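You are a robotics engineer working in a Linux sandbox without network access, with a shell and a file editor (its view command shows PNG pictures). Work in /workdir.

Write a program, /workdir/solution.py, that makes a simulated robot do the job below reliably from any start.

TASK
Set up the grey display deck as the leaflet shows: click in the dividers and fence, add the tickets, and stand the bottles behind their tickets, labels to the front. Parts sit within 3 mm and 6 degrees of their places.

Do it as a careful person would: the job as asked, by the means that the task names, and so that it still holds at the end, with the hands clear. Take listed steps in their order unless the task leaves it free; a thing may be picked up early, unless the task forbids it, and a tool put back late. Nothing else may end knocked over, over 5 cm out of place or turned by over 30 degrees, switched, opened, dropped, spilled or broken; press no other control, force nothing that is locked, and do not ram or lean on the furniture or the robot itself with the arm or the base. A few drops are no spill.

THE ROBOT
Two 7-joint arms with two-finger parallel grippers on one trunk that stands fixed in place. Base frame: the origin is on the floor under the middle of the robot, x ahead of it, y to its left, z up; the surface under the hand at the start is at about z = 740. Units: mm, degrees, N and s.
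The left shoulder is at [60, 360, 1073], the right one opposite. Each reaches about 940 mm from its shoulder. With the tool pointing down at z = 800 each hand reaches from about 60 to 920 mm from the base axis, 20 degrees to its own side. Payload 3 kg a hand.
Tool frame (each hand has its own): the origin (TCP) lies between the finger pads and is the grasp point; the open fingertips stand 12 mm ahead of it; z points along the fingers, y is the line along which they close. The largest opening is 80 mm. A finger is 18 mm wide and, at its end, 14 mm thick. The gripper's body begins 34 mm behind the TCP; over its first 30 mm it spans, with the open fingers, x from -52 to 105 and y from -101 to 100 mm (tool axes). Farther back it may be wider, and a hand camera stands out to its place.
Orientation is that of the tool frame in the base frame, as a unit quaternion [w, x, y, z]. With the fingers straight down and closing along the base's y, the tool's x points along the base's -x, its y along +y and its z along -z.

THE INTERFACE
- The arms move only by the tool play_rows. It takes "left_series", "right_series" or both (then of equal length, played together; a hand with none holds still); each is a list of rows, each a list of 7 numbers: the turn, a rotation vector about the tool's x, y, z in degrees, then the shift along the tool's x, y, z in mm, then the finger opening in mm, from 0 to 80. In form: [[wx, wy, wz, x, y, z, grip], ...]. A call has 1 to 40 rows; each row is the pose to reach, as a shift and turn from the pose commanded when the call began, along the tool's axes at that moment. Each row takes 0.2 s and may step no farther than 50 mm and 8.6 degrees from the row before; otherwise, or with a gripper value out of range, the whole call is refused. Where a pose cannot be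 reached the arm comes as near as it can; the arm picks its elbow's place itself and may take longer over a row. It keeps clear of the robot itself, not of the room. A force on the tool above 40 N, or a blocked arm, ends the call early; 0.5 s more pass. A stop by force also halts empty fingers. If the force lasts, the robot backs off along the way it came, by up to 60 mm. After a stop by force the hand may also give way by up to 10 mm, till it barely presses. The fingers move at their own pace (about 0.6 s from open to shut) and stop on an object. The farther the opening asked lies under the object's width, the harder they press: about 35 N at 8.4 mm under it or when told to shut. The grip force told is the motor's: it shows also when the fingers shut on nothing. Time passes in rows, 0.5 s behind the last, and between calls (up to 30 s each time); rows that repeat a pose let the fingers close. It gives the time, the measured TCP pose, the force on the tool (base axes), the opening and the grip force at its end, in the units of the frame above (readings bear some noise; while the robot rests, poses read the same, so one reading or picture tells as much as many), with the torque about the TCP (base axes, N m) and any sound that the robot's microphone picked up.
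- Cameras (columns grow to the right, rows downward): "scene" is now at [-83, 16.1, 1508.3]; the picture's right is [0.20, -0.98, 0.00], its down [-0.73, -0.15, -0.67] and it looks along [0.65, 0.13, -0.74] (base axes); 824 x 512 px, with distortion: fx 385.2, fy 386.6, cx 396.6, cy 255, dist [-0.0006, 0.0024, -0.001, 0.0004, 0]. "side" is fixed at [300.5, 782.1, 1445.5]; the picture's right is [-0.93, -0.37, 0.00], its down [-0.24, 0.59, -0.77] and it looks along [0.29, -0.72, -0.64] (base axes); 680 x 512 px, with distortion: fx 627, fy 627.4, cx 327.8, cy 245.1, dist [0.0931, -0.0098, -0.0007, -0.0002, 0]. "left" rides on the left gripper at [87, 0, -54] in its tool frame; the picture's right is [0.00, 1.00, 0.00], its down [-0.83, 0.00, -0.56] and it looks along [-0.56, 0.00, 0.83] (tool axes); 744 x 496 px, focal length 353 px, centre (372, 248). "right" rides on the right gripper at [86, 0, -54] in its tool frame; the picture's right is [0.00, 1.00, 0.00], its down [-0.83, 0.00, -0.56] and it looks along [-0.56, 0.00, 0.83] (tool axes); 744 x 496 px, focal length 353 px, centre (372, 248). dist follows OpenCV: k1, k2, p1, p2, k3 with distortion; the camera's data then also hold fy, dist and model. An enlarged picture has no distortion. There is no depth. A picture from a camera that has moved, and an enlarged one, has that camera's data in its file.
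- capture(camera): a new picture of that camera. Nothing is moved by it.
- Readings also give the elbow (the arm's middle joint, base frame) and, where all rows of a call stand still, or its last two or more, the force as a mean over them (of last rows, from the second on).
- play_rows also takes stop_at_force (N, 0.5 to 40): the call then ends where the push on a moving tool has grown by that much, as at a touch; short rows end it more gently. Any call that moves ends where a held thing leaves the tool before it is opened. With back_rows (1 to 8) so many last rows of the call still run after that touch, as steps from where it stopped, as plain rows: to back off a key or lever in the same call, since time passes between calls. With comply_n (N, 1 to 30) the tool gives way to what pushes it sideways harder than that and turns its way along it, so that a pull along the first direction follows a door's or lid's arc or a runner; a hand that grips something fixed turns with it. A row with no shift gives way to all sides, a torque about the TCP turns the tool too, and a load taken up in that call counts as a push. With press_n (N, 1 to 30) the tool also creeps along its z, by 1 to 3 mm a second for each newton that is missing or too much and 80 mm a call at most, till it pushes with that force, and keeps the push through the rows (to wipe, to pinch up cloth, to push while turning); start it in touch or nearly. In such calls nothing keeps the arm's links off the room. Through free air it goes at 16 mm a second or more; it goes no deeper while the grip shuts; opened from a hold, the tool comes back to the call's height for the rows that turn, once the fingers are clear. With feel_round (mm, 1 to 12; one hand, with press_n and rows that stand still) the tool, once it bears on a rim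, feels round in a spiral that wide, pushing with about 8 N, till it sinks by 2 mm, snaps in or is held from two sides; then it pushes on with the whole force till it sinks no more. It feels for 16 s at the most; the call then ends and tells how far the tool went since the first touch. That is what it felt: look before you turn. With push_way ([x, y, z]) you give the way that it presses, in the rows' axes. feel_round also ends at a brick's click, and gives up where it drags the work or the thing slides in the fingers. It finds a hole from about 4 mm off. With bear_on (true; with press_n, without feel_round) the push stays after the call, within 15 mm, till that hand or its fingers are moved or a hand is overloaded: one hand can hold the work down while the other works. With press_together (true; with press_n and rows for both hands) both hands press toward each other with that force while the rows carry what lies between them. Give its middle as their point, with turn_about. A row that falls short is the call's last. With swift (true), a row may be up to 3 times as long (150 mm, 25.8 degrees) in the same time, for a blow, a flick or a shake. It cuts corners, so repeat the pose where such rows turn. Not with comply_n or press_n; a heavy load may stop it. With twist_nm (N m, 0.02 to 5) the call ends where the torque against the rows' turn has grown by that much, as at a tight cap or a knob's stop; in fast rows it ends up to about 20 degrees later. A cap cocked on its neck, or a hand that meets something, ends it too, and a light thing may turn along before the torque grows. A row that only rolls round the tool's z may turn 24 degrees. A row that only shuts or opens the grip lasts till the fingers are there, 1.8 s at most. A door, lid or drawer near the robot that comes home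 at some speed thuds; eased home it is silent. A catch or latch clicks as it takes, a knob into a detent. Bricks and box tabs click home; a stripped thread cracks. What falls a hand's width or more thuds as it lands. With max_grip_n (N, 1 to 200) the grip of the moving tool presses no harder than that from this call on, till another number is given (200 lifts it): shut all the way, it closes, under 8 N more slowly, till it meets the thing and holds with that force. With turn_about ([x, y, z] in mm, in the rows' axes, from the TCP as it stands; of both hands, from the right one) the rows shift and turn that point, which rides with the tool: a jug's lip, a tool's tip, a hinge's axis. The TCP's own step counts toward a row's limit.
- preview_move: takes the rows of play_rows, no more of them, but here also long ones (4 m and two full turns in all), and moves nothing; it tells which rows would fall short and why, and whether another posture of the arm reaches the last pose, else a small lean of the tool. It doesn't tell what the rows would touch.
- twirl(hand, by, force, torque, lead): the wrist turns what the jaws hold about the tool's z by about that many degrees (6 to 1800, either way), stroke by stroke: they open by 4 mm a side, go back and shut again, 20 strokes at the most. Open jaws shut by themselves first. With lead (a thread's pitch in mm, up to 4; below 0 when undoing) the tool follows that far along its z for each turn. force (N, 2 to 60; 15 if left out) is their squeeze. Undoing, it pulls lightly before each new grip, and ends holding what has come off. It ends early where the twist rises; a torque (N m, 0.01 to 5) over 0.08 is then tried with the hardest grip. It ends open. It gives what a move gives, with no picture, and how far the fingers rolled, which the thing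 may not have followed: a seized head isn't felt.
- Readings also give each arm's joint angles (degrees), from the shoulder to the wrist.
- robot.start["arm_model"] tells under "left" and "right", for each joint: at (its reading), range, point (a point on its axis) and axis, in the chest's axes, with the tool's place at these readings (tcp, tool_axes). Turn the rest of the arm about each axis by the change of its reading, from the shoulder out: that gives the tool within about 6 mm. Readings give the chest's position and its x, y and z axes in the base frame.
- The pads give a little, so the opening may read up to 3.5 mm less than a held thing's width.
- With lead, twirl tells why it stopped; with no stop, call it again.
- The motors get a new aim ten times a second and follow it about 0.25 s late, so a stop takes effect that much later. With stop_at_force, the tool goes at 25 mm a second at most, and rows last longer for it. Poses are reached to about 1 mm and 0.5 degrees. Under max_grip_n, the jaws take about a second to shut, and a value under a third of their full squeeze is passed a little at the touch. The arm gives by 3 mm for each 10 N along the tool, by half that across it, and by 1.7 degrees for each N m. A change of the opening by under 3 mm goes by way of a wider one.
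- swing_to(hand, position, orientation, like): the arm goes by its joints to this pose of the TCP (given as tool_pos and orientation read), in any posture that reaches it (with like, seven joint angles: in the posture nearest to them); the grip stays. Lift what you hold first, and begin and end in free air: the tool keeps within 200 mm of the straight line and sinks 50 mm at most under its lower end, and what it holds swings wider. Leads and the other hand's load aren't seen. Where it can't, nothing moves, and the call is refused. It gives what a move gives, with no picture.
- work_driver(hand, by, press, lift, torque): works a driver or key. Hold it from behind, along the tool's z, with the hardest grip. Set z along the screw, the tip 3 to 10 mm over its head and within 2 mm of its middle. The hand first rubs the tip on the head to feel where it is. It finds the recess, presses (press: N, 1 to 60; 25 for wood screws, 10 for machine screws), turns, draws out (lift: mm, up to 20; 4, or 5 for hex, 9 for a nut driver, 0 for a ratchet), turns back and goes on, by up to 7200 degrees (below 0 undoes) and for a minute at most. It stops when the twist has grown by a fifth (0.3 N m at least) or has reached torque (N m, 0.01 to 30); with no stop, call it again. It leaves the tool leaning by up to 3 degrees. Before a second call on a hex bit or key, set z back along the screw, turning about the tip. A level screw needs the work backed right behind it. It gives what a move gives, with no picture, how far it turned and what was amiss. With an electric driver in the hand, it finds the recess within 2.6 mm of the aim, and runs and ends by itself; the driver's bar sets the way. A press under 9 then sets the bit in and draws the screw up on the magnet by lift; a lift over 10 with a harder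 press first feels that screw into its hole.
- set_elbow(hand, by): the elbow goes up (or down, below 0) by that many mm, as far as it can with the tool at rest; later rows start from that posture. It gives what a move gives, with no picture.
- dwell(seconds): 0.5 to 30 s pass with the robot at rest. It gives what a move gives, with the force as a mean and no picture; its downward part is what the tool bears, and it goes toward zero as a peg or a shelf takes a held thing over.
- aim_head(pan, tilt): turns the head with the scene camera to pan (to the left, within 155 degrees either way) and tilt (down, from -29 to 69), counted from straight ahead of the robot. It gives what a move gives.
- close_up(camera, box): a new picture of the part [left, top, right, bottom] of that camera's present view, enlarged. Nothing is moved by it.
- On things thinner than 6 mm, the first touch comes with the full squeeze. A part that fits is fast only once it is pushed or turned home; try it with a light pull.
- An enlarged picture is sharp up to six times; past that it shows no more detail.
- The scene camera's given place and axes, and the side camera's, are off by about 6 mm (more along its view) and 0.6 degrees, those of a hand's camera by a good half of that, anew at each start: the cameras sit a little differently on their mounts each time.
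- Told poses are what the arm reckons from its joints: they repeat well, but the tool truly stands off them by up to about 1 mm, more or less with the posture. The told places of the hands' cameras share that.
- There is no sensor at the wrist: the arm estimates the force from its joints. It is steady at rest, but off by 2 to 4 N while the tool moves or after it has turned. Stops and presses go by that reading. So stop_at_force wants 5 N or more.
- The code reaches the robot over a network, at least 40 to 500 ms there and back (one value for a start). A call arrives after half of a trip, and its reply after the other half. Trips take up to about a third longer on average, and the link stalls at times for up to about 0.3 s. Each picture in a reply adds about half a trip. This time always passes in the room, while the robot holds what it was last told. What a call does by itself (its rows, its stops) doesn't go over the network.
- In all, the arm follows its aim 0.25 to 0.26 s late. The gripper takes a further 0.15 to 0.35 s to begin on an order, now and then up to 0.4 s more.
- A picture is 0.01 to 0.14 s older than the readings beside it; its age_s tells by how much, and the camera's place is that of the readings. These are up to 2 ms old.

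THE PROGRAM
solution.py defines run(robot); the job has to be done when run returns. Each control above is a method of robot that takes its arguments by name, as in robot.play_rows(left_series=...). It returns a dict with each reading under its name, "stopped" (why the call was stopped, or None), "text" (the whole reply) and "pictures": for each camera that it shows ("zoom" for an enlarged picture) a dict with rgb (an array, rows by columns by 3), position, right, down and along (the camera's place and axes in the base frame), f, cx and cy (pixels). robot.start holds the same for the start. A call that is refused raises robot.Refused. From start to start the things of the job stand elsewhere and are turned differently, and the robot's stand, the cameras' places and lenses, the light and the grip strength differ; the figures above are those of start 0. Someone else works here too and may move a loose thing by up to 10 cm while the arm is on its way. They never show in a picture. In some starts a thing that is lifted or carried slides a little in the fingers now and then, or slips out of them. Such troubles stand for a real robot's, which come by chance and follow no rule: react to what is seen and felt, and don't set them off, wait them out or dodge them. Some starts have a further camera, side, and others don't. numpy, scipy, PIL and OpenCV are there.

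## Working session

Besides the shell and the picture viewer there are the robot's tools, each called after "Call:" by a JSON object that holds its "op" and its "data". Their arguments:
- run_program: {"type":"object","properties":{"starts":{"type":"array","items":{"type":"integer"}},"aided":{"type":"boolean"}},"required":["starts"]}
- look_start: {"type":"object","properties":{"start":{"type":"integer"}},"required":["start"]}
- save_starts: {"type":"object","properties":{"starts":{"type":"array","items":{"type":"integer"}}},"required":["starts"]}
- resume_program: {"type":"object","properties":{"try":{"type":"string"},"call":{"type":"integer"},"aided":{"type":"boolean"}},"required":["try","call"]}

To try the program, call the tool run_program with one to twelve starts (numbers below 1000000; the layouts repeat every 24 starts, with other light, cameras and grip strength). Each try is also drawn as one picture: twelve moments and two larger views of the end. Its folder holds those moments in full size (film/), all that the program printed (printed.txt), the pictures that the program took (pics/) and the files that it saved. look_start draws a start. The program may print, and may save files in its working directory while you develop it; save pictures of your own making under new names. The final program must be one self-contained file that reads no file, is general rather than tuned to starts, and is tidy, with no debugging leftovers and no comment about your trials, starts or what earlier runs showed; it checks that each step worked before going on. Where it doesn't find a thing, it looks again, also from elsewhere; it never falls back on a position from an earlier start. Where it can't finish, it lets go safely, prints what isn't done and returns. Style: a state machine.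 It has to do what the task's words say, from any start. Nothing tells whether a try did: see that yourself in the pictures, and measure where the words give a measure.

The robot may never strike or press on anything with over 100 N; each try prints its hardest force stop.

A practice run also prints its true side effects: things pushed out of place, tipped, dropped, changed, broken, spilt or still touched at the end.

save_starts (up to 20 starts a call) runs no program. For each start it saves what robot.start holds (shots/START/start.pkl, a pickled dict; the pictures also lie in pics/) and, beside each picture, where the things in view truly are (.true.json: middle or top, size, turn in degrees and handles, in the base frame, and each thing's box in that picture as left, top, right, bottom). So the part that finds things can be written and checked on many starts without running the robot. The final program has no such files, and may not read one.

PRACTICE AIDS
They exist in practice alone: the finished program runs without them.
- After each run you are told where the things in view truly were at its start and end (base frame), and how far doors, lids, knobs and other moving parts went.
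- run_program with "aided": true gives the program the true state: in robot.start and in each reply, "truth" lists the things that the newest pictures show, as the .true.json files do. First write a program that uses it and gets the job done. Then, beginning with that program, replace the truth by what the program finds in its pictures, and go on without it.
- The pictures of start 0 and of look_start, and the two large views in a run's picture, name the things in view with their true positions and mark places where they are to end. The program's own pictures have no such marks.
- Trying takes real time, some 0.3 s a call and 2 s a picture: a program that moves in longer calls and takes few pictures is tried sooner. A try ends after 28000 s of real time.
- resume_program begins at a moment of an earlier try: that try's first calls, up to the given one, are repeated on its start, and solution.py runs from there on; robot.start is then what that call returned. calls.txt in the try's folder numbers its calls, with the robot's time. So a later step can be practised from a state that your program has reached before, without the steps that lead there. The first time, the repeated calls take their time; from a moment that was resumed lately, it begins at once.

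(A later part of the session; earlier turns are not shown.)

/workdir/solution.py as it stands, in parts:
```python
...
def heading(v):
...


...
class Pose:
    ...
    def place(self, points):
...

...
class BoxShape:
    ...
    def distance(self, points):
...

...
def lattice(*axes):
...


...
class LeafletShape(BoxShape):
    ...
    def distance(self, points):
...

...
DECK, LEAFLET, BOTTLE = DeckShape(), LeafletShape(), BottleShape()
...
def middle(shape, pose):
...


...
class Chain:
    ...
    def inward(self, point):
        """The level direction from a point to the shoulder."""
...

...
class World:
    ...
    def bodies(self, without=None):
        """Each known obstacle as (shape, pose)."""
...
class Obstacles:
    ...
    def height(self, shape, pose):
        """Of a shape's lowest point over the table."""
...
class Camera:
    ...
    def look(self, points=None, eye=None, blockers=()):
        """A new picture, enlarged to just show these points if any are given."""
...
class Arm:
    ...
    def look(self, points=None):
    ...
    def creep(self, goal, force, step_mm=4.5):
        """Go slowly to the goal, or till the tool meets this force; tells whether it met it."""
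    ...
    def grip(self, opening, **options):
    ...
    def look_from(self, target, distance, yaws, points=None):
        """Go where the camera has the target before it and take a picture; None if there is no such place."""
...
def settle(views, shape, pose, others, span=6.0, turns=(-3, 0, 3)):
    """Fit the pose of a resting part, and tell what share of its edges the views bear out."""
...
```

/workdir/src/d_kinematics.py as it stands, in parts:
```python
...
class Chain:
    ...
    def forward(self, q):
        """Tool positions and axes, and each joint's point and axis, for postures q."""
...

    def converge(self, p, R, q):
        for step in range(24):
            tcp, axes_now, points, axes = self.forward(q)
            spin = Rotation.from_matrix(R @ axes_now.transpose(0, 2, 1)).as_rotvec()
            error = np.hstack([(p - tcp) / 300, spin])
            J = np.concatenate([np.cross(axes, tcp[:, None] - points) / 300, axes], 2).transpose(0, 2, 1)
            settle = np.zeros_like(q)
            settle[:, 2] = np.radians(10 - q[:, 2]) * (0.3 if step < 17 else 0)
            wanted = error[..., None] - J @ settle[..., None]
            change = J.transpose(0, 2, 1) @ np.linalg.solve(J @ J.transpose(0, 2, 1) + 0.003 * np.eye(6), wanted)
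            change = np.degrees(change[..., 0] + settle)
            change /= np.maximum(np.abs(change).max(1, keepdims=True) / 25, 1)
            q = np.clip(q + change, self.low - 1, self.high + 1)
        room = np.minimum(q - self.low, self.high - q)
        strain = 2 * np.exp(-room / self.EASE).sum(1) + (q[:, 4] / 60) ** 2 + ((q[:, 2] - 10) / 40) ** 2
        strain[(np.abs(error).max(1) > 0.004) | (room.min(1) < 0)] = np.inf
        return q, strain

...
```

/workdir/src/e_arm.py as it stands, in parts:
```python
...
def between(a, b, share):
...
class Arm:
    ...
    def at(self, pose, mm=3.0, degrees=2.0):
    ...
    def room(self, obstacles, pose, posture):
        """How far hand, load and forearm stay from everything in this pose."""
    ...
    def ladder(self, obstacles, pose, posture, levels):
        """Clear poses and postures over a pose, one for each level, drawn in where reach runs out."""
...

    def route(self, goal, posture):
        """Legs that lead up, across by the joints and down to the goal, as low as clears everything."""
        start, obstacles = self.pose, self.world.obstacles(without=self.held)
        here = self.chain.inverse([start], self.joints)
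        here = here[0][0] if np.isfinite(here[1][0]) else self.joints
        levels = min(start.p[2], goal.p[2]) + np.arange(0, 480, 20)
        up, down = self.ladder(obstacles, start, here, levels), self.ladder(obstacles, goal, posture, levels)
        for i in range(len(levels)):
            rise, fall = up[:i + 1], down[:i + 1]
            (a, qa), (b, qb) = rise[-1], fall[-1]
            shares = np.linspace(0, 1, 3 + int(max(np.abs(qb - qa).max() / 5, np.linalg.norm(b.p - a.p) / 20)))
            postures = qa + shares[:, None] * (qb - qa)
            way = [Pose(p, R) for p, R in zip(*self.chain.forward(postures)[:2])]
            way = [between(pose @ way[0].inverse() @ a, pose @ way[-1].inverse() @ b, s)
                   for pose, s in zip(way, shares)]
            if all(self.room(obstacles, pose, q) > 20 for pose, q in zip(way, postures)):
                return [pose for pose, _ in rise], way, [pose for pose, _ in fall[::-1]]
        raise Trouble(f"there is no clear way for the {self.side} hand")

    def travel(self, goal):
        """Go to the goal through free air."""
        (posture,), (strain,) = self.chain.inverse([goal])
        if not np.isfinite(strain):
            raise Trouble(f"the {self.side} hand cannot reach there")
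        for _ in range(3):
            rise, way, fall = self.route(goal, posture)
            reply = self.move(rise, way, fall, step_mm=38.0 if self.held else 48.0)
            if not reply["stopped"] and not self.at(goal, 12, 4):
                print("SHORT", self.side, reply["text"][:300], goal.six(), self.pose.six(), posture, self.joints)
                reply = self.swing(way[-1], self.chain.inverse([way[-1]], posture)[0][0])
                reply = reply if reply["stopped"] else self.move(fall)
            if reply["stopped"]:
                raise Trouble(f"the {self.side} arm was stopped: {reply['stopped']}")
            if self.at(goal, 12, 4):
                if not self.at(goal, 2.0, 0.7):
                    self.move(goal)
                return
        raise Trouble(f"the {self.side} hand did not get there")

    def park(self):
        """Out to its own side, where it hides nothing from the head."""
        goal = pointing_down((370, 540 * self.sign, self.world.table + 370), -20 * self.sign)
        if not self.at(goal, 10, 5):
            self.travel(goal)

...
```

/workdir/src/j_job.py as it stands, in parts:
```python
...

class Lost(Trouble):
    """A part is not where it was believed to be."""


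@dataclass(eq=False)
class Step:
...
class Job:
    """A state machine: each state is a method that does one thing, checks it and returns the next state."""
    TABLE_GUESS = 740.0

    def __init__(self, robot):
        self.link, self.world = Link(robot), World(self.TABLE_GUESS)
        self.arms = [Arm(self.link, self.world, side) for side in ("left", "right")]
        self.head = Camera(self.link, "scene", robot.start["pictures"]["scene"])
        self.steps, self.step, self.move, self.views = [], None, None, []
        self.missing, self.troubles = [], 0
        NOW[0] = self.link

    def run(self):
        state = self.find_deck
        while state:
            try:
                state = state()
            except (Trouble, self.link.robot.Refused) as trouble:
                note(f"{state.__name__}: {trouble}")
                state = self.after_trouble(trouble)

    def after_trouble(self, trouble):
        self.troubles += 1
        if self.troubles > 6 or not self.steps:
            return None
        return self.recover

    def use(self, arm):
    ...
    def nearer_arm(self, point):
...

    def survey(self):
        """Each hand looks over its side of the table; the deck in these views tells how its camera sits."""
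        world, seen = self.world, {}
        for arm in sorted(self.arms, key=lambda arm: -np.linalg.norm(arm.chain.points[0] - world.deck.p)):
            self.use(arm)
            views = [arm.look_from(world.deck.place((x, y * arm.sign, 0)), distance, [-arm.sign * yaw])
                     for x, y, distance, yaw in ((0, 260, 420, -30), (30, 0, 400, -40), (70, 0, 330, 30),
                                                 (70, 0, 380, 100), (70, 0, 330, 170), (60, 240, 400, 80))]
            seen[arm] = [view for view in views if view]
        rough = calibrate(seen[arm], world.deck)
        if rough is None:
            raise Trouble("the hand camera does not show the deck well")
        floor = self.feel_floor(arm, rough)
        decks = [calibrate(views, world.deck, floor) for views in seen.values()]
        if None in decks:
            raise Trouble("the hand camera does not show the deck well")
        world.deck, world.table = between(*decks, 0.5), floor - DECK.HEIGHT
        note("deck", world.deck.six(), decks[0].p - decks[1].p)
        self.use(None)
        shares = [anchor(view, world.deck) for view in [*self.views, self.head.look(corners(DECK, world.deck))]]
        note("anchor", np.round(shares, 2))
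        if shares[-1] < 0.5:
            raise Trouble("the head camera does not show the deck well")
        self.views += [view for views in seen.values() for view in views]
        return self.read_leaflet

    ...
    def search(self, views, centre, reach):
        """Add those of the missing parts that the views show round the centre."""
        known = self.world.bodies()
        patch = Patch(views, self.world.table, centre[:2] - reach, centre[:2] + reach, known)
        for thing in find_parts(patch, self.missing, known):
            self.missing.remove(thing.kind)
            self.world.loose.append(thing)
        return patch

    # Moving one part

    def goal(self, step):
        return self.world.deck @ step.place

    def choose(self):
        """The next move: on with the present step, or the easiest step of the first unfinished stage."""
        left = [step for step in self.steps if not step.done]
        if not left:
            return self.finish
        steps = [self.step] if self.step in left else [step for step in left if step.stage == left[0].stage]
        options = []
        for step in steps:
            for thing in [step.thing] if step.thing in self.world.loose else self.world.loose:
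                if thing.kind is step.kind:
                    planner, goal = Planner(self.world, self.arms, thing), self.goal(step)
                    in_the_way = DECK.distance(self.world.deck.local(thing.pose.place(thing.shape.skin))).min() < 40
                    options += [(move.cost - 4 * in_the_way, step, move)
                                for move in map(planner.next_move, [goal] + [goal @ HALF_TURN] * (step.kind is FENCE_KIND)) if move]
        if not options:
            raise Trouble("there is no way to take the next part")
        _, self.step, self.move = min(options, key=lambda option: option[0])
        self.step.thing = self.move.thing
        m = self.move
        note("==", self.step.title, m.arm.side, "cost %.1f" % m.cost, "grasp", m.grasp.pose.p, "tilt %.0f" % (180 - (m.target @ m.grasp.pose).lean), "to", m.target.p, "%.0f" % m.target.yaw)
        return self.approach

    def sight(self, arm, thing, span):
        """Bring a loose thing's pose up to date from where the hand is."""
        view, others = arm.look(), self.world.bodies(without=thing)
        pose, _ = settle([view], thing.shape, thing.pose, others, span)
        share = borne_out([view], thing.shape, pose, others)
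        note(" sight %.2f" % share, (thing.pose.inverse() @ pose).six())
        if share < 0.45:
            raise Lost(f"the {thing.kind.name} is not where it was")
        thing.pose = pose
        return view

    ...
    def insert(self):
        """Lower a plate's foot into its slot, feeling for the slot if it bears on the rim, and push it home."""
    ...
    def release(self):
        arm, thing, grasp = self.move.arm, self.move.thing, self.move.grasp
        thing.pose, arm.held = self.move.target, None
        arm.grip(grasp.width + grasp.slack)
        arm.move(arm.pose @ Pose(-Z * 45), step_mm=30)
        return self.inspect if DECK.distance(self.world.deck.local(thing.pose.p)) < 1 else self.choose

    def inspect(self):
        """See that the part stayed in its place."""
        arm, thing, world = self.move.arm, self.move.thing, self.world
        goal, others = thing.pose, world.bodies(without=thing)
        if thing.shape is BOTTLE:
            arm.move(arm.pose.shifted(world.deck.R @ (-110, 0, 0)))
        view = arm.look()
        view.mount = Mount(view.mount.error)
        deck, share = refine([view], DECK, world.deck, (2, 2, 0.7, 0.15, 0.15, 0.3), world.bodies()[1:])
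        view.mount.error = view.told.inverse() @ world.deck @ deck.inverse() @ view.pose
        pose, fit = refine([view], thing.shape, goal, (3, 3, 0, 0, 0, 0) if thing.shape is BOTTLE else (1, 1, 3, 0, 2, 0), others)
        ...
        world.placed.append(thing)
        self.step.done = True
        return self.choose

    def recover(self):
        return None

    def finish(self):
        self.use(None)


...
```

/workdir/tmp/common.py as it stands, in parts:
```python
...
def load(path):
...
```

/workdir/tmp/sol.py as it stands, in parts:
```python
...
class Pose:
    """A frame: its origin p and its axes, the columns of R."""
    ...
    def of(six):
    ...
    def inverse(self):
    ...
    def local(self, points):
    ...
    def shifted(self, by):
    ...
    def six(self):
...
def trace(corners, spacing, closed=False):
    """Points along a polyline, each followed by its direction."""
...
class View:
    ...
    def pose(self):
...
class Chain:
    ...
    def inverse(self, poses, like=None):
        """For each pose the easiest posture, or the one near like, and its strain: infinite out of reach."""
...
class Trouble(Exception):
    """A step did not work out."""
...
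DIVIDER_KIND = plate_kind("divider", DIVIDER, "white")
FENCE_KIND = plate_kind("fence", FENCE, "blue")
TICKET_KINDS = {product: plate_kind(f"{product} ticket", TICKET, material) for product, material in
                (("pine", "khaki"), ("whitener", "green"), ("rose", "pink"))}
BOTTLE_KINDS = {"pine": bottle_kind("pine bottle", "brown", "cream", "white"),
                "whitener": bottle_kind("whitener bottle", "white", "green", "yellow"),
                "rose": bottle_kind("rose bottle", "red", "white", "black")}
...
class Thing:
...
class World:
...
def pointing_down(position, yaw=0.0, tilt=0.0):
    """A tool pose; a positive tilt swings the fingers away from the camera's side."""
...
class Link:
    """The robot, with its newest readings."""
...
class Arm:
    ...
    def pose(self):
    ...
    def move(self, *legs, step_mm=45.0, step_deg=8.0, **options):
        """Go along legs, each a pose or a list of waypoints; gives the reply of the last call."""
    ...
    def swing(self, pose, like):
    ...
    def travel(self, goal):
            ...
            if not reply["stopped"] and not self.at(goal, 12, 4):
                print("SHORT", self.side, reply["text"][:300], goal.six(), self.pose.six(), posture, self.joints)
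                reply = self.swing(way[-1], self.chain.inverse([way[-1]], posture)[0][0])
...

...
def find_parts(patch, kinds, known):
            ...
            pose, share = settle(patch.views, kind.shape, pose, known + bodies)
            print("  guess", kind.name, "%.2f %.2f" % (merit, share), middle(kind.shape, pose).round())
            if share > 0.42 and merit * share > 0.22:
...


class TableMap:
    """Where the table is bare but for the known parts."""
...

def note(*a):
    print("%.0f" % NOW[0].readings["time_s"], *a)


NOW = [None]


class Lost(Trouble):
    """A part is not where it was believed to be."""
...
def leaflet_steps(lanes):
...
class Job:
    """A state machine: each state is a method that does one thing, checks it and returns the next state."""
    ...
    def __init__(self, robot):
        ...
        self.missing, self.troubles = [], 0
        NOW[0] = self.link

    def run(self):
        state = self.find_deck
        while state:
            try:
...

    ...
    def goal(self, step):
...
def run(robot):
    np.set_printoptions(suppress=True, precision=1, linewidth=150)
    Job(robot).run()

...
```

Call:
{"op": "resume_program", "data": {"try": "011_start0", "call": 210}}

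```text
start 0: the program ran to its end; ended at 353 s after 0 calls; force stops 0; side effects: none; picture: runs/012_start0/film.png
truly, at the start (base frame, mm): pine price ticket middle [504.0, 95.0, 759.0], turned -77.0 degrees; small pine disinfectant bottle middle [597.0, 241.0, 762.0], turned -91.0 degrees; small pine disinfectant bottle middle [623.0, 402.0, 763.0], turned -92.0 degrees; whitener price ticket middle [520.0, -67.0, 759.0], turned 35.0 degrees; small fabric whitener bottle middle [626.0, 314.0, 762.0], turned -91.0 degrees; small fabric whitener bottle middle [438.0, -45.0, 762.0], turned -173.0 degrees; rose price ticket middle [564.0, 151.0, 759.0], turned -96.0 degrees; small rose floor cleaner bottle middle [795.0, 379.0, 763.0], turned -175.0 degrees; small rose floor cleaner bottle middle [755.0, 235.0, 811.0], turned 40.0 degrees; lane divider middle [719.0, -120.0, 769.0], turned -105.0 degrees; lane divider middle [705.0, -176.0, 769.0], turned -78.0 degrees; front fence middle [588.0, -245.0, 756.0], turned -9.0 degrees; offer peg middle [560.0, 558.0, 752.0], turned 90.0 degrees; thumb nut middle [680.0, 493.0, 747.0], turned 90.0 degrees; offer peg middle [620.0, 558.0, 752.0], turned 90.0 degrees
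truly, at the end (base frame, mm): pine price ticket middle [601.0, 121.0, 769.0], turned -90.0 degrees; small pine disinfectant bottle middle [597.0, 241.0, 762.0], turned -91.0 degrees; small pine disinfectant bottle middle [623.0, 402.0, 763.0], turned -92.0 degrees; whitener price ticket middle [601.0, 50.0, 769.0], turned -90.0 degrees; small fabric whitener bottle middle [626.0, 314.0, 762.0], turned -91.0 degrees; small fabric whitener bottle middle [462.0, -123.0, 811.0], turned 91.0 degrees; rose price ticket middle [601.0, -20.0, 769.0], turned -90.0 degrees; small rose floor cleaner bottle middle [795.0, 379.0, 763.0], turned -175.0 degrees; small rose floor cleaner bottle middle [729.0, -21.0, 829.0], turned -91.0 degrees; lane divider middle [704.0, 15.0, 779.0], turned -90.0 degrees; lane divider middle [704.0, 86.0, 779.0], turned -90.0 degrees; front fence middle [630.0, 50.0, 766.0], turned 90.0 degrees; offer peg middle [560.0, 558.0, 752.0], turned 90.0 degrees; drink mix name block middle [560.0, 645.0, 756.0], turned -85.0 degrees; offer peg middle [620.0, 558.0, 752.0], turned 90.0 degrees; shelf display leaflet middle [914.0, 57.0, 873.0], turned -87.0 degrees
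{'stopped': None, 'time_s': 352.9, 'left_tool_pos': [371.0, 539.7, 1111.4], 'left_orientation': [-0.001, 0.174, 0.985, 0.001], 'left_force': [-0.6, 1.1, -2.7], 'left_moment': [-0.37, -0.2, 0.27], 'left_finger_gap': 41.6, 'left_grip_force': 0.1, 'left_joint angles': [-29.9, -35.7, -0.1, 146.6, -0.2, 69.1, -49.8], 'left_elbow': [-42.0, 302.0, 1378.0], 'right_tool_pos': [506.2, -144.9, 807.1], 'right_orientation': [-0.688, 0.161, 0.69, 0.156], 'right_force': [-0.4, 1.7, -0.3], 'right_moment': [-0.11, 0.19, 0.22], 'right_finger_gap': 57.6, 'right_grip_force': 0.0, 'right_joint angles': [-141.8, -76.3, 135.7, 73.7, 69.7, 142.3, 9.7], 'right_elbow': [348.0, -207.1, 1090.7], "right joints allow a turn about the tool's z of": [110.0, -220.0], 'chest position': [0.0, 0.1, 1073.0], 'chest axes': [[1.0, 0.0, 0.0], [0.0, 1.0, -0.0001], [0.0, 0.0001, 1.0]], 'head pan, tilt': [11.3, 48.1]} dict_keys(['stopped', 'text', 'time_s', 'left_tool_pos', 'left_orientation', 'left_force', 'left_moment', 'left_finger_gap', 'left_grip_force', 'left_joint angles', 'left_elbow', 'right_tool_pos', 'right_orientation', 'right_force', 'right_moment', 'right_finger_gap', 'right_grip_force', 'right_joint angles', 'right_elbow', "right joints allow a turn about the tool's z of", 'chest position', 'chest axes', 'head pan, tilt', 'pictures', 'arm_model']) /workdir/runs/012_start0 True
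```

```bash
cd /workdir; cat > tmp/dev.py <<'EOF'


# ---- development harness (not part of the final program) ----
import os, pickle, time, traceback
KINDS = {k.name: k for k in [DIVIDER_KIND, FENCE_KIND, *TICKET_KINDS.values(), *BOTTLE_KINDS.values()]}


class Logged:
    def __init__(self, robot, count=0):
        self.robot, self.start, self.Refused, self.count = robot, robot.start, robot.Refused, count
        self.file, self.t, self.pics = open("trace.txt", "w"), robot.start["time_s"], 0
        self.cpu = time.process_time()

    def __getattr__(self, name):
        def call(**kw):
            cpu = time.process_time() - self.cpu
            self.count += 1
            try:
                r = getattr(self.robot, name)(**kw)
            except self.Refused as e:
                self.file.write(f"{self.count} {name} REFUSED {e}\n")
                self.cpu = time.process_time()
                raise
            side = "left" if "left_series" in kw else "right" if "right_series" in kw else kw.get("hand")
            self.t = r.get("time_s", self.t)
            line = f"{self.count} {self.t:.0f}s cpu{cpu:.1f} {name}"
            if side and f"{side}_tool_pos" in r:
                w, *xyz = r[f"{side}_orientation"]
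                R = Rotation.from_quat([*xyz, w]).as_matrix()
                rows = kw.get(side + "_series", [])
                line += f" {side[0]} n{len(rows)} p{np.round(r[side + '_tool_pos'], 1)} z{np.round(R[:, 2] * 100).astype(int)} q{np.round(r[side + '_joint angles']).astype(int)} f{np.round(r[side + '_force']).astype(int)} gap {r[side + '_finger_gap']}"
                line += " " + " ".join(f"{k}={v}" for k, v in kw.items() if k in ("stop_at_force", "press_n", "feel_round"))
                extra = [l for l in r["text"].split("\n") if not l.startswith(("left", "right", "time_s", "chest", "head pan")) and l.strip()]
                line += " | " + " ".join(extra)[:400]
            else:
                line += f" {kw.get('camera', '')}"
            self.file.write(line + "\n")
            self.file.flush()
            self.cpu = time.process_time()
            return r
        return call


def dump(job):
    w = job.world
    things = w.loose + w.placed
    state = dict(table=w.table, deck=w.deck.six(), leaflet=w.leaflet.six(), n_loose=len(w.loose),
                 things=[(t.kind.name, t.pose.p, t.pose.R, t.sure) for t in things], map=dict(w.map.__dict__),
                 mounts=[c.mount.error.six() for c in [job.head] + [a.camera for a in job.arms]],
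                 head=(job.head.lens.told.p, job.head.lens.told.R),
                 opening=[a.opening for a in job.arms], missing=[k.name for k in job.missing],
                 lanes=[s.kind.name.split()[0] for s in job.steps[3:6]], step=job.steps.index(job.step) if job.step else None,
                 steps=[(s.done, s.failures, things.index(s.thing) if s.thing in things else None) for s in job.steps],
                 readings={k: v for k, v in job.link.readings.items() if k != "pictures"})
    os.makedirs("states", exist_ok=True)
    pickle.dump(state, open(f"states/{job.link.robot.count}.pkl", "wb"))


def restore(job, state):
    w = job.world
    w.table, w.deck, w.leaflet = state["table"], Pose.of(state["deck"]), Pose.of(state["leaflet"])
    things = [Thing(KINDS[n], Pose(p, R), s) for n, p, R, s in state["things"]]
    w.loose, w.placed = things[:state["n_loose"]], things[state["n_loose"]:]
    w.map = TableMap.__new__(TableMap)
    w.map.__dict__.update(state["map"])
    for c, e in zip([job.head] + [a.camera for a in job.arms], state["mounts"]):
        c.mount.error = Pose.of(e)
    for a, o in zip(job.arms, state["opening"]):
        a.opening = o
    job.missing = [KINDS[n] for n in state["missing"]]
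    job.steps = leaflet_steps(state["lanes"])
    for s, (done, failures, i) in zip(job.steps, state["steps"]):
        s.done, s.failures, s.thing = done, failures, None if i is None else things[i]
    job.step = None if state["step"] is None else job.steps[state["step"]]


def note(*a):
    robot = NOW[0]
    text = " ".join(str(x) for x in a)
    robot.file.write(f"    # {text}\n")
    LOG.write(f"{robot.count} {robot.t:.0f}s {text}\n")
    LOG.flush()


NOW, LOG = [None], None


def run(robot):
    global LOG
    np.set_printoptions(suppress=True, precision=1, linewidth=150)
    LOG = open("log.txt", "w")
    resumed = robot.start["time_s"] > 1
    path = open("/workdir/tmp/resume.txt").read().strip() if resumed else None
    NOW[0] = Logged(robot, int(os.path.basename(path)[:-4]) if resumed else 0)
    job = Job(NOW[0])
    choose = job.choose

    def choose_and_dump():
        dump(job)
        return choose()
    choose_and_dump.__name__ = "choose"
    job.choose = choose_and_dump
    t0 = time.time()
    try:
        if resumed:
            restore(job, pickle.load(open(path, "rb")))
            job.run(job.choose)
        else:
            job.run(job.find_deck)
    finally:
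        note("END real %.0f s cpu %.0f s" % (time.time() - t0, time.process_time()))
EOF
python - <<'EOF'
import re
p='/workdir/src/j_job.py'; s=open(p).read()
s=s.replace('''def note(*a):
    print("%.0f" % NOW[0].readings["time_s"], *a)


NOW = [None]


''','')
s=s.replace("        NOW[0] = self.link\n","")
s=s.replace('''    def run(self):
        state = self.find_deck
''','''    def run(self, state):
''')
s=s.replace('''    np.set_printoptions(suppress=True, precision=1, linewidth=150)
    Job(robot).run()''','''    job = Job(robot)
    job.run(job.find_deck)
''')
open(p,'w').write(s)
p='/workdir/src/g_search.py'; s=open(p).read()
s=s.replace('print("  guess"','note("  guess"'); open(p,'w').write(s)
p='/workdir/src/e_arm.py'; s=open(p).read()
s=s.replace('print("SHORT"','note("SHORT"'); open(p,'w').write(s)
EOF
cat > build.sh <<'EOF'
#!/bin/bash
# build.sh         : src/*.py + dev harness (trace.txt, log.txt, states/) -> solution.py, tmp/sol.py
# build.sh FILE    : ... + FILE after the harness
# build.sh final   : src/*.py with note(...) lines stripped -> solution.py
cd /workdir
if [ "$1" = final ]; then cat $(LC_ALL=C ls src/*.py) | grep -v '^ *note(' > solution.py
else cat $(LC_ALL=C ls src/*.py) tmp/dev.py $1 > solution.py; (cat $(LC_ALL=C ls src/*.py) tmp/dev.py; echo 'def note(*a): print(*a) if VERBOSE else None'; echo 'VERBOSE = []') > tmp/sol.py; fi
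EOF
./build.sh; python - <<'EOF'
import pickle
s=pickle.load(open('/workdir/runs/012_start0/state.pkl','rb'))
print(s['arm_model']['right']); print(s['text'][:1500])
EOF
ls runs/012_start0 runs/012_start0/pics | head -30
```

```text
{'at': [5.11, -1.27, 3.96, 129.99, 0.05, 51.3, 9.0], 'range': [[-164.0, 164.0], [-99.0, 99.0], [-164.0, 164.0], [6.0, 174.0], [-164.0, 164.0], [-33.0, 179.0], [-209.0, 119.0]], 'point': [[60.0, -360.0, 0.0], [60.0, -360.0, 0.0], [53.0, -360.6, 315.9], [134.5, -347.6, 317.7], [481.3, -292.5, 141.9], [481.3, -292.5, 141.9], [568.2, -278.8, 34.8]], 'axis': [[0.0, 0.0, 1.0], [-0.0892, 0.996, 0.0], [-0.0221, -0.002, 0.9998], [-0.1577, 0.9875, -0.0015], [0.7705, 0.1221, -0.6256], [-0.1572, 0.9876, -0.0008], [-0.0003, -0.0009, -1.0]], 'slides': [False, False, False, False, False, False, False], 'tcp': [568.1, -278.8, -65.2], 'tool_axes': [[-1.0, -0.0008, 0.0003], [-0.0008, 1.0, -0.0009], [-0.0003, -0.0009, -1.0]]}
time_s: 352.9
left_tool_pos: [371.0, 539.7, 1111.4]
left_orientation: [-0.001, 0.174, 0.985, 0.001]
left_force: [-0.6, 1.1, -2.7]
left_moment: [-0.37, -0.2, 0.27]
left_finger_gap: 41.6
left_grip_force: 0.1
left_joint angles: [-29.9, -35.7, -0.1, 146.6, -0.2, 69.1, -49.8]
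left_elbow: [-42.0, 302.0, 1378.0]
right_tool_pos: [506.2, -144.9, 807.1]
right_orientation: [-0.688, 0.161, 0.69, 0.156]
right_force: [-0.4, 1.7, -0.3]
right_moment: [-0.11, 0.19, 0.22]
right_finger_gap: 57.6
right_grip_force: 0.0
right_joint angles: [-141.8, -76.3, 135.7, 73.7, 69.7, 142.3, 9.7]
right_elbow: [348.0, -207.1, 1090.7]
right joints allow a turn about the tool's z of: [110.0, -220.0]
chest position: [0.0, 0.1, 1073.0]
chest axes: [[1.0, 0.0, 0.0], [0.0, 1.0, -0.0001], [0.0, 0.0001, 1.0]]
head pan, tilt: [11.3, 48.1]
runs/012_start0:
calls.txt
film
film.png
printed.txt
solution.py
state.pklls: cannot access 'runs/012_start0/pics': No such file or directory
```

```bash
cd /workdir; cat > tmp/exp_swing.py <<'EOF'

def run(robot):
    global LOG
    np.set_printoptions(suppress=True, precision=1, linewidth=150)
    LOG = open("log.txt", "w")
    NOW[0] = r = Logged(robot)
    link = Link(r); world = World(740.)
    link.readings["pictures"] = {s: r.capture(camera=s)["pictures"][s] for s in ("left", "right")}
    arm = Arm(link, world, "right")
    arm.opening = 58.
    level = arm.pose
    arm.move(arm.pose.shifted(Z * 150))
    high = arm.pose
    park = pointing_down((370, -540, 1110), 20)
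    def sw(goal):
        q = arm.chain.inverse([goal])[0][0]
        note("to", q)
        try:
            rep = arm.swing(goal, q)
            note(rep["text"][:200].replace("\n", " | "), goal.local(arm.pose.p))
        except robot.Refused as e:
            note("refused", e)
    sw(park)
    sw(high)
    sw(high.shifted(Z * 20))
    sw(park)
    sw(pointing_down((650, -150, 1000), 0))
    sw(pointing_down((650, 50, 1000), 90))
    sw(pointing_down((650, 50, 1000), -90))
    sw(pointing_down((650, 50, 1000), 180))
    sw(high)
    arm.move(park)
    arm.move(high)
    rep = r.preview_move(right_series=[[0,0,0,0,0,-100,50],[0,0,0,0,0,-900,50]])
    note(rep.keys(), rep["text"])
EOF
./build.sh tmp/exp_swing.py
```

```text
(no output)
```

Call:
{"op": "resume_program", "data": {"try": "011_start0", "call": 210}}

```text
start 0: the program ran to its end; ended at 391 s after 15 calls; force stops 0; side effects: none; picture: runs/013_start0/film.png
truly, at the start (base frame, mm): pine price ticket middle [504.0, 95.0, 759.0], turned -77.0 degrees; small pine disinfectant bottle middle [597.0, 241.0, 762.0], turned -91.0 degrees; small pine disinfectant bottle middle [623.0, 402.0, 763.0], turned -92.0 degrees; whitener price ticket middle [520.0, -67.0, 759.0], turned 35.0 degrees; small fabric whitener bottle middle [626.0, 314.0, 762.0], turned -91.0 degrees; small fabric whitener bottle middle [438.0, -45.0, 762.0], turned -173.0 degrees; rose price ticket middle [564.0, 151.0, 759.0], turned -96.0 degrees; small rose floor cleaner bottle middle [795.0, 379.0, 763.0], turned -175.0 degrees; small rose floor cleaner bottle middle [755.0, 235.0, 811.0], turned 40.0 degrees; lane divider middle [719.0, -120.0, 769.0], turned -105.0 degrees; lane divider middle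 [705.0, -176.0, 769.0], turned -78.0 degrees; front fence middle [588.0, -245.0, 756.0], turned -9.0 degrees; offer peg middle [560.0, 558.0, 752.0], turned 90.0 degrees; thumb nut middle [680.0, 493.0, 747.0], turned 90.0 degrees; offer peg middle [620.0, 558.0, 752.0], turned 90.0 degrees
truly, at the end (base frame, mm): pine price ticket middle [601.0, 121.0, 769.0], turned -90.0 degrees; small pine disinfectant bottle middle [597.0, 241.0, 762.0], turned -91.0 degrees; small pine disinfectant bottle middle [623.0, 402.0, 763.0], turned -92.0 degrees; whitener price ticket middle [601.0, 50.0, 769.0], turned -90.0 degrees; small fabric whitener bottle middle [626.0, 314.0, 762.0], turned -91.0 degrees; small fabric whitener bottle middle [462.0, -123.0, 811.0], turned 91.0 degrees; rose price ticket middle [601.0, -20.0, 769.0], turned -90.0 degrees; small rose floor cleaner bottle middle [795.0, 379.0, 763.0], turned -175.0 degrees; small rose floor cleaner bottle middle [729.0, -21.0, 829.0], turned -91.0 degrees; lane divider middle [704.0, 15.0, 779.0], turned -90.0 degrees; lane divider middle [704.0, 86.0, 779.0], turned -90.0 degrees; front fence middle [630.0, 50.0, 766.0], turned 90.0 degrees; offer peg middle [560.0, 558.0, 752.0], turned 90.0 degrees; drink mix name block middle [560.0, 645.0, 756.0], turned -85.0 degrees; offer peg middle [620.0, 558.0, 752.0], turned 90.0 degrees
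```

```bash
cd /workdir; cut -c1-330 runs/013_start0/trace.txt
```

```text
1 353s cpu0.0 capture left
2 353s cpu0.0 capture right
3 355s cpu0.0 play_rows r n6 p[ 507.  -144.4  957.5] z[-90  44   0] q[-136  -61  128   83   66  150   13] f[1 1 0] gap 57.6  | 
    # to [-39.6 -36.1   8.2 146.7   5.2  69.2 -54.8]
4 359s cpu0.0 swing_to r n0 p[ 369.8 -540.3 1109.7] z[   0    0 -100] q[-40 -36   8 147   5  69 -55] f[-5  0 -1] gap 57.6  | 
    # time_s: 359.3 | left_tool_pos: [370.9, 539.7, 1111.5] | left_orientation: [-0.001, 0.174, 0.985, 0.001] | left_force: [-0.5, 0.7, -3.0] | left_moment: [-0.26, -0.18, 0.33] | left_finger_gap: 41.6 | left_grip_forc [ 0.3 -0.2  0.3]
    # to [ -0.4  45.7  10.5  88.6  40.3 123.6  34.7]
5 362s cpu0.0 swing_to r n0 p[ 507.1 -144.   957.9] z[-90  44   0] q[ -1  46  11  89  40 123  35] f[0 1 0] gap 57.6  | 
    # time_s: 362.4 | left_tool_pos: [370.9, 539.8, 1111.6] | left_orientation: [-0.001, 0.174, 0.985, 0.001] | left_force: [-2.7, 0.7, -1.6] | left_moment: [-0.31, -0.46, 0.28] | left_finger_gap: 41.6 | left_grip_forc [0.4 0.4 0.1]
    # to [ -0.5  43.6  10.4  89.1  41.2 124.8  35.8]
6 363s cpu0.0 swing_to r n0 p[ 506.8 -144.1  977. ] z[-90  44   0] q[ -1  44  12  89  41 124  36] f[-1  1  0] gap 57.6  | 
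    # time_s: 363.3 | left_tool_pos: [371.0, 539.6, 1111.5] | left_orientation: [-0.001, 0.174, 0.985, 0.001] | left_force: [-2.0, -0.3, -1.3] | left_moment: [-0.22, -0.38, 0.32] | left_finger_gap: 41.6 | left_grip_for [-0.5  0.2  0.3]
    # to [-39.6 -36.1   8.2 146.7   5.2  69.2 -54.8]
7 366s cpu0.0 swing_to r n0 p[ 369.5 -539.8 1110.2] z[   1    0 -100] q[-39 -36   8 147   5  69 -55] f[-6  0 -2] gap 57.6  | 
    # time_s: 366.4 | left_tool_pos: [370.8, 539.7, 1111.6] | left_orientation: [-0.001, 0.174, 0.985, 0.001] | left_force: [0.0, 0.7, -3.5] | left_moment: [-0.26, -0.13, 0.11] | left_finger_gap: 41.6 | left_grip_force [ 0.4  0.4 -0.2]
    # to [ 11.   17.5   9.3 106.2  -3.3  56.6  21.8]
8 369s cpu0.0 swing_to r n0 p[ 649.7 -149.3 1000.1] z[   0    0 -100] q[ 11  18  10 106  -3  57  22] f[-5  0 -2] gap 57.6  | 
    # time_s: 368.9 | left_tool_pos: [370.6, 540.0, 1111.6] | left_orientation: [-0.001, 0.173, 0.985, 0.001] | left_force: [-1.6, 0.4, -2.6] | left_moment: [-0.2, -0.35, 0.19] | left_finger_gap: 41.6 | left_grip_force [ 0.3  0.7 -0.1]
    # to [ 28.3  34.6   8.6  79.6  -5.3  66.2 -52.4]
9 372s cpu0.0 swing_to r n0 p[ 650.5   50.4 1000. ] z[   0    0 -100] q[ 28  35   9  79  -6  66 -52] f[-7  0 -2] gap 57.6  | 
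    # time_s: 371.5 | left_tool_pos: [370.8, 539.9, 1111.5] | left_orientation: [0.0, 0.174, 0.985, 0.001] | left_force: [-0.5, 1.3, -1.7] | left_moment: [-0.37, -0.25, 0.18] | left_finger_gap: 41.6 | left_grip_force:  [-0.4 -0.5  0. ]
    # to [  -4.4   50.1   59.1   77.5  -42.8   75.7 -198. ]
10 376s cpu0.0 swing_to r n0 p[ 649.8   49.6 1000. ] z[   0    0 -100] q[ -10   63   76   76  -60   85 -209] f[-8 -1 -3] gap 57.6  | 
    # time_s: 376.0 | left_tool_pos: [370.9, 539.6, 1111.6] | left_orientation: [0.0, 0.174, 0.985, 0.001] | left_force: [-2.0, -0.1, -2.3] | left_moment: [-0.15, -0.3, 0.28] | left_finger_gap: 41.6 | left_grip_force:  [-0.4 -0.2  0. ]
    # to [  27.3   34.6    9.9   79.7   -6.1   66.2 -142. ]
11 379s cpu0.0 swing_to r n0 p[ 650.1   50.  1000.4] z[   0    0 -100] q[  26   35   11   80   -7   66 -141] f[-8  3 -3] gap 57.6  | 
    # time_s: 378.6 | left_tool_pos: [370.8, 539.8, 1111.5] | left_orientation: [0.0, 0.174, 0.985, 0.001] | left_force: [-1.8, 0.8, -2.6] | left_moment: [-0.2, -0.28, 0.25] | left_finger_gap: 41.6 | left_grip_force: 0 [ 0.1 -0.  -0.4]
    # to [ -0.4  45.7  10.5  88.6  40.3 123.6  34.7]
12 384s cpu0.0 swing_to r n0 p[ 507.4 -144.6  957.7] z[-90  43   0] q[  0  46  10  88  40 124  35] f[-1  1  0] gap 57.6  | 
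    # time_s: 383.5 | left_tool_pos: [371.0, 539.6, 1111.5] | left_orientation: [0.0, 0.174, 0.985, 0.001] | left_force: [0.0, 2.0, -1.7] | left_moment: [-0.48, -0.31, 0.29] | left_finger_gap: 41.6 | left_grip_force: 0 [ 0.2 -0.  -0.4]
13 387s cpu0.0 play_rows r n15 p[ 367.3 -539.3 1109.1] z[   0    0 -100] q[-16 -37 -13 147  -8  69 -42] f[-5 -1  0] gap 57.6  | 
14 391s cpu0.0 play_rows r n15 p[ 507.4 -143.2  959.8] z[-90  43  -1] q[  0  46  10  88  40 124  34] f[0 1 0] gap 57.6  | 
15 391s cpu0.0 preview_move 
    # dict_keys(['stopped', 'text', 'right hand would fall short', 'pictures']) right hand would fall short: row 2 (row 2: the arm is stretched; short by 770.0 mm and 0.0 degrees; no clear posture reaches the last pose from here)
```

```bash
cd /workdir; python - <<'EOF'
p='/workdir/src/d_kinematics.py'; s=open(p).read()
s=s.replace("""    def converge(self, p, R, q):
        for step in range(24):
""","""    def converge(self, p, R, q):
        elbow = q[:, 2]
        for step in range(24):
""").replace("np.radians(10 - q[:, 2]) * (0.3","np.radians(elbow - q[:, 2]) * (0.3")
open(p,'w').write(s)
p='/workdir/src/e_arm.py'; s=open(p).read()
a=s.index("    def route(self"); b=s.index("    def park(self")
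s=s[:a]+'''    def route(self, goal, posture):
        """Legs that lead up, across by the joints and down to the goal, as low as clears everything,
        and the postures at both ends of the way across."""
        start, obstacles = self.pose, self.world.obstacles(without=self.held)
        levels = min(start.p[2], goal.p[2]) + np.arange(0, 480, 20)
        up, down = self.ladder(obstacles, start, self.joints, levels), self.ladder(obstacles, goal, posture, levels)
        for i in range(len(levels)):
            rise, fall = up[:i + 1], down[:i + 1]
            (a, qa), (b, qb) = rise[-1], fall[-1]
            shares = np.linspace(0, 1, 3 + int(max(np.abs(qb - qa).max() / 5, np.linalg.norm(b.p - a.p) / 20)))
            postures = qa + shares[:, None] * (qb - qa)
            way = [Pose(p, R) for p, R in zip(*self.chain.forward(postures)[:2])]
            way = [between(pose @ way[0].inverse() @ a, pose @ way[-1].inverse() @ b, s)
                   for pose, s in zip(way, shares)]
            if all(self.room(obstacles, pose, q) > 20 for pose, q in zip(way, postures)):
                return [pose for pose, _ in rise], way, [pose for pose, _ in fall[::-1]], (qa, qb)
        raise Trouble(f"there is no clear way for the {self.side} hand")

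    def go(self, *legs):
        """Move along legs through free air; tells whether the hand got to their end."""
        if not all(self.at(pose, 0.1, 0.1) for leg in legs for pose in leg):
            self.check(self.move(*legs, step_mm=38.0 if self.held else 48.0))
        return self.at(legs[-1][-1], 12, 4)

    def check(self, reply):
        if reply["stopped"]:
            raise Trouble(f"the {self.side} arm was stopped: {reply['stopped']}")

    def travel(self, goal):
        """Go to the goal through free air: by rows, or by the joints where the elbow or wrist has to come round."""
        (posture,), (strain,) = self.chain.inverse([goal])
        if not np.isfinite(strain):
            raise Trouble(f"the {self.side} hand cannot reach there")
        for attempt in range(3):
            rise, way, fall, (first, last) = self.route(goal, posture)
            by_joints = attempt or np.abs(last - first)[[2, 4]].max() > 25
            if not by_joints:
                self.go(rise, way, fall)
            elif self.go(rise):
                try:
                    self.check(self.swing(way[-1], last))
                    self.go(fall)
                except self.link.robot.Refused:
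                    self.go(way, fall)
            if self.at(goal, 12, 4):
                if not self.at(goal, 2.0, 0.7):
                    self.go([goal])
                return
            note("SHORT", self.side, goal.six(), self.pose.six(), posture, self.joints)
        raise Trouble(f"the {self.side} hand did not get there")

'''+s[b:]
open(p,'w').write(s)
EOF
grep -n "def vantage" -A 12 src/e_arm.py | head -5
```

```text
233:    def vantage(self, target, distance, yaws, above_axis=13.0):
234-        """An easy pose from which the camera has the target a little above the middle of its picture."""
235-        sight, options = self.bracket.R @ turn(X * above_axis) @ Z, []
236-        for (rank, yaw), tilt, pull in itertools.product(enumerate(yaws), (0, 10, -10, 20, -20, 30), (0, 40, 80)):
237-            R = pointing_down(target, yaw, tilt).R
```

```bash
cd /workdir; python - <<'EOF'
p='/workdir/src/j_job.py'; s=open(p).read()

s=s.replace('''                state = self.after_trouble(trouble)

    def after_trouble(self, trouble):
        self.troubles += 1
        if self.troubles > 6 or not self.steps:
            return None
        return self.recover
''','''                state = self.after_trouble(state)

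    def after_trouble(self, state):
        self.troubles += 1
        if state == self.give_up:
            return self.report
        if self.troubles > self.PATIENCE:
            return self.give_up
        return self.recover if self.steps else self.turn_head
''')
s=s.replace('''    TABLE_GUESS = 740.0
''','''    TABLE_GUESS = 740.0
    PATIENCE = 7     # troubles in a row
''')
s=s.replace("self.missing, self.troubles = [], 0","self.missing, self.last_seen, self.troubles = [], None, 0")
s=s.replace('''    def survey(self):
''','''    def turn_head(self):
        pan, tilt = ((5, 48), (-20, 48), (25, 48), (0, 36))[(self.troubles - 1) % 4]
        self.link("aim_head", pan=pan, tilt=tilt)
        return self.find_deck

    def survey(self):
''')
s=s.replace('''        self.views = []
        return self.choose
''','''        self.views, self.troubles = [], 0
        return self.choose
''')
s=s.replace('''    # Moving one part
''','''    def lose(self, thing):
        self.world.loose.remove(thing)
        self.missing.append(thing.kind)

    def look_round(self, centre, yaws):
        """Pictures of the table round a point, from the nearer hand at these headings and from the head."""
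        arm = self.nearer_arm(centre)
        out = heading(-arm.chain.inward(centre))
        views = [arm.look_from(centre, 350, [out + yaw, out + yaw + 20, out + yaw - 20]) for yaw in yaws]
        self.use(None)
        views.append(self.head.look(centre + lattice((-200, 200), (-200, 200), (0, 100))))
        return [view for view in views if view]

    def look_again(self):
        """Look for the missing parts round the place where one was last seen, then all over the table."""
        world = self.world
        centres = [world.deck.place((x, y, -DECK.HEIGHT)) for x, y in ((-120, 0), (60, 260), (60, -260))]
        if self.last_seen is not None:
            centres.insert(0, np.array([*self.last_seen[:2], world.table]))
        for centre in centres:
            views = self.look_round(centre, np.array([-90, 0, 90]) + 25 * (self.troubles % 3 - 1))
            for thing in list(world.loose):
                if np.abs(thing.pose.p - centre).max() < 170:
                    others = world.bodies(without=thing)
                    pose, share = settle(views, thing.shape, thing.pose, others)
                    note("  still", thing.kind.name, "%.2f" % share, (thing.pose.inverse() @ pose).six())
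                    if share < 0.4:
                        self.lose(thing)
                    else:
                        thing.pose = pose
            self.search(views, centre, (260, 260))
            if not self.missing:
                self.last_seen = None
                return self.choose
        raise Trouble(f"the {self.missing[0].name} is nowhere to be seen")

    # Moving one part
''')
s=s.replace('''            return self.finish
        steps = [self.step]''','''            return self.finish
        if self.missing:
            return self.look_again
        steps = [self.step]''')
s=s.replace('''        if share < 0.45:
            raise Lost(''','''        if share < 0.45:
            raise Trouble(''').replace("raise Lost(","raise Trouble(")
s=s.replace('''class Lost(Trouble):
    """A part is not where it was believed to be."""


''','')
s=s.replace('''        self.step.done = True
        return self.choose

    def recover(self):
        return None

    def finish(self):
        self.use(None)
''','''        self.step.done, self.move, self.troubles = True, None, 0
        return self.choose

    # Troubles, and the end

    def recover(self):
        """A part that is still held is tried again; else the hand gets clear, and the part is looked for."""
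        move = self.move
        if move is None:
            return self.look_again
        arm = move.arm
        if arm.held and abs(arm.gap - move.grasp.width) < 3:
            arm.move(arm.pose.shifted(Z * 20), step_mm=20)
            return self.carry
        self.last_seen = middle(move.thing.shape, arm.pose @ arm.hold if arm.held else move.thing.pose)
        self.move, arm.held = None, None
        self.lose(move.thing)
        arm.grip(max(arm.gap, move.grasp.width + move.grasp.slack))
        arm.move(arm.pose @ Pose(-Z * 40), step_mm=20)
        return self.look_again

    def give_up(self):
        for arm in self.arms:
            if arm.held:
                arm.creep(arm.pose.shifted(-Z * min(self.world.obstacles().height(arm.held.shape, arm.pose @ arm.hold), 170)), 8)
                arm.held = None
                arm.grip(min(arm.gap + 12, 80))
                arm.move(arm.pose @ Pose(-Z * 45), step_mm=30)
        self.use(None)
        return self.report

    def finish(self):
        self.use(None)
        return self.report

    def report(self):
        left = [step.title for step in self.steps if not step.done] if self.steps else ["everything"]
        print("Not done: " + ", ".join(left) if left else "The display is set up.")
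''')
s=s.replace('''        return self.inspect if DECK.distance(self.world.deck.local(thing.pose.p)) < 1 else self.choose
''','''        if DECK.distance(self.world.deck.local(thing.pose.p)) < 1:
            return self.inspect
        self.move = None
        return self.choose
''')
open(p,'w').write(s)
EOF
./build.sh; python -c "import ast;ast.parse(open('solution.py').read())"
```

```text
(no output)
```

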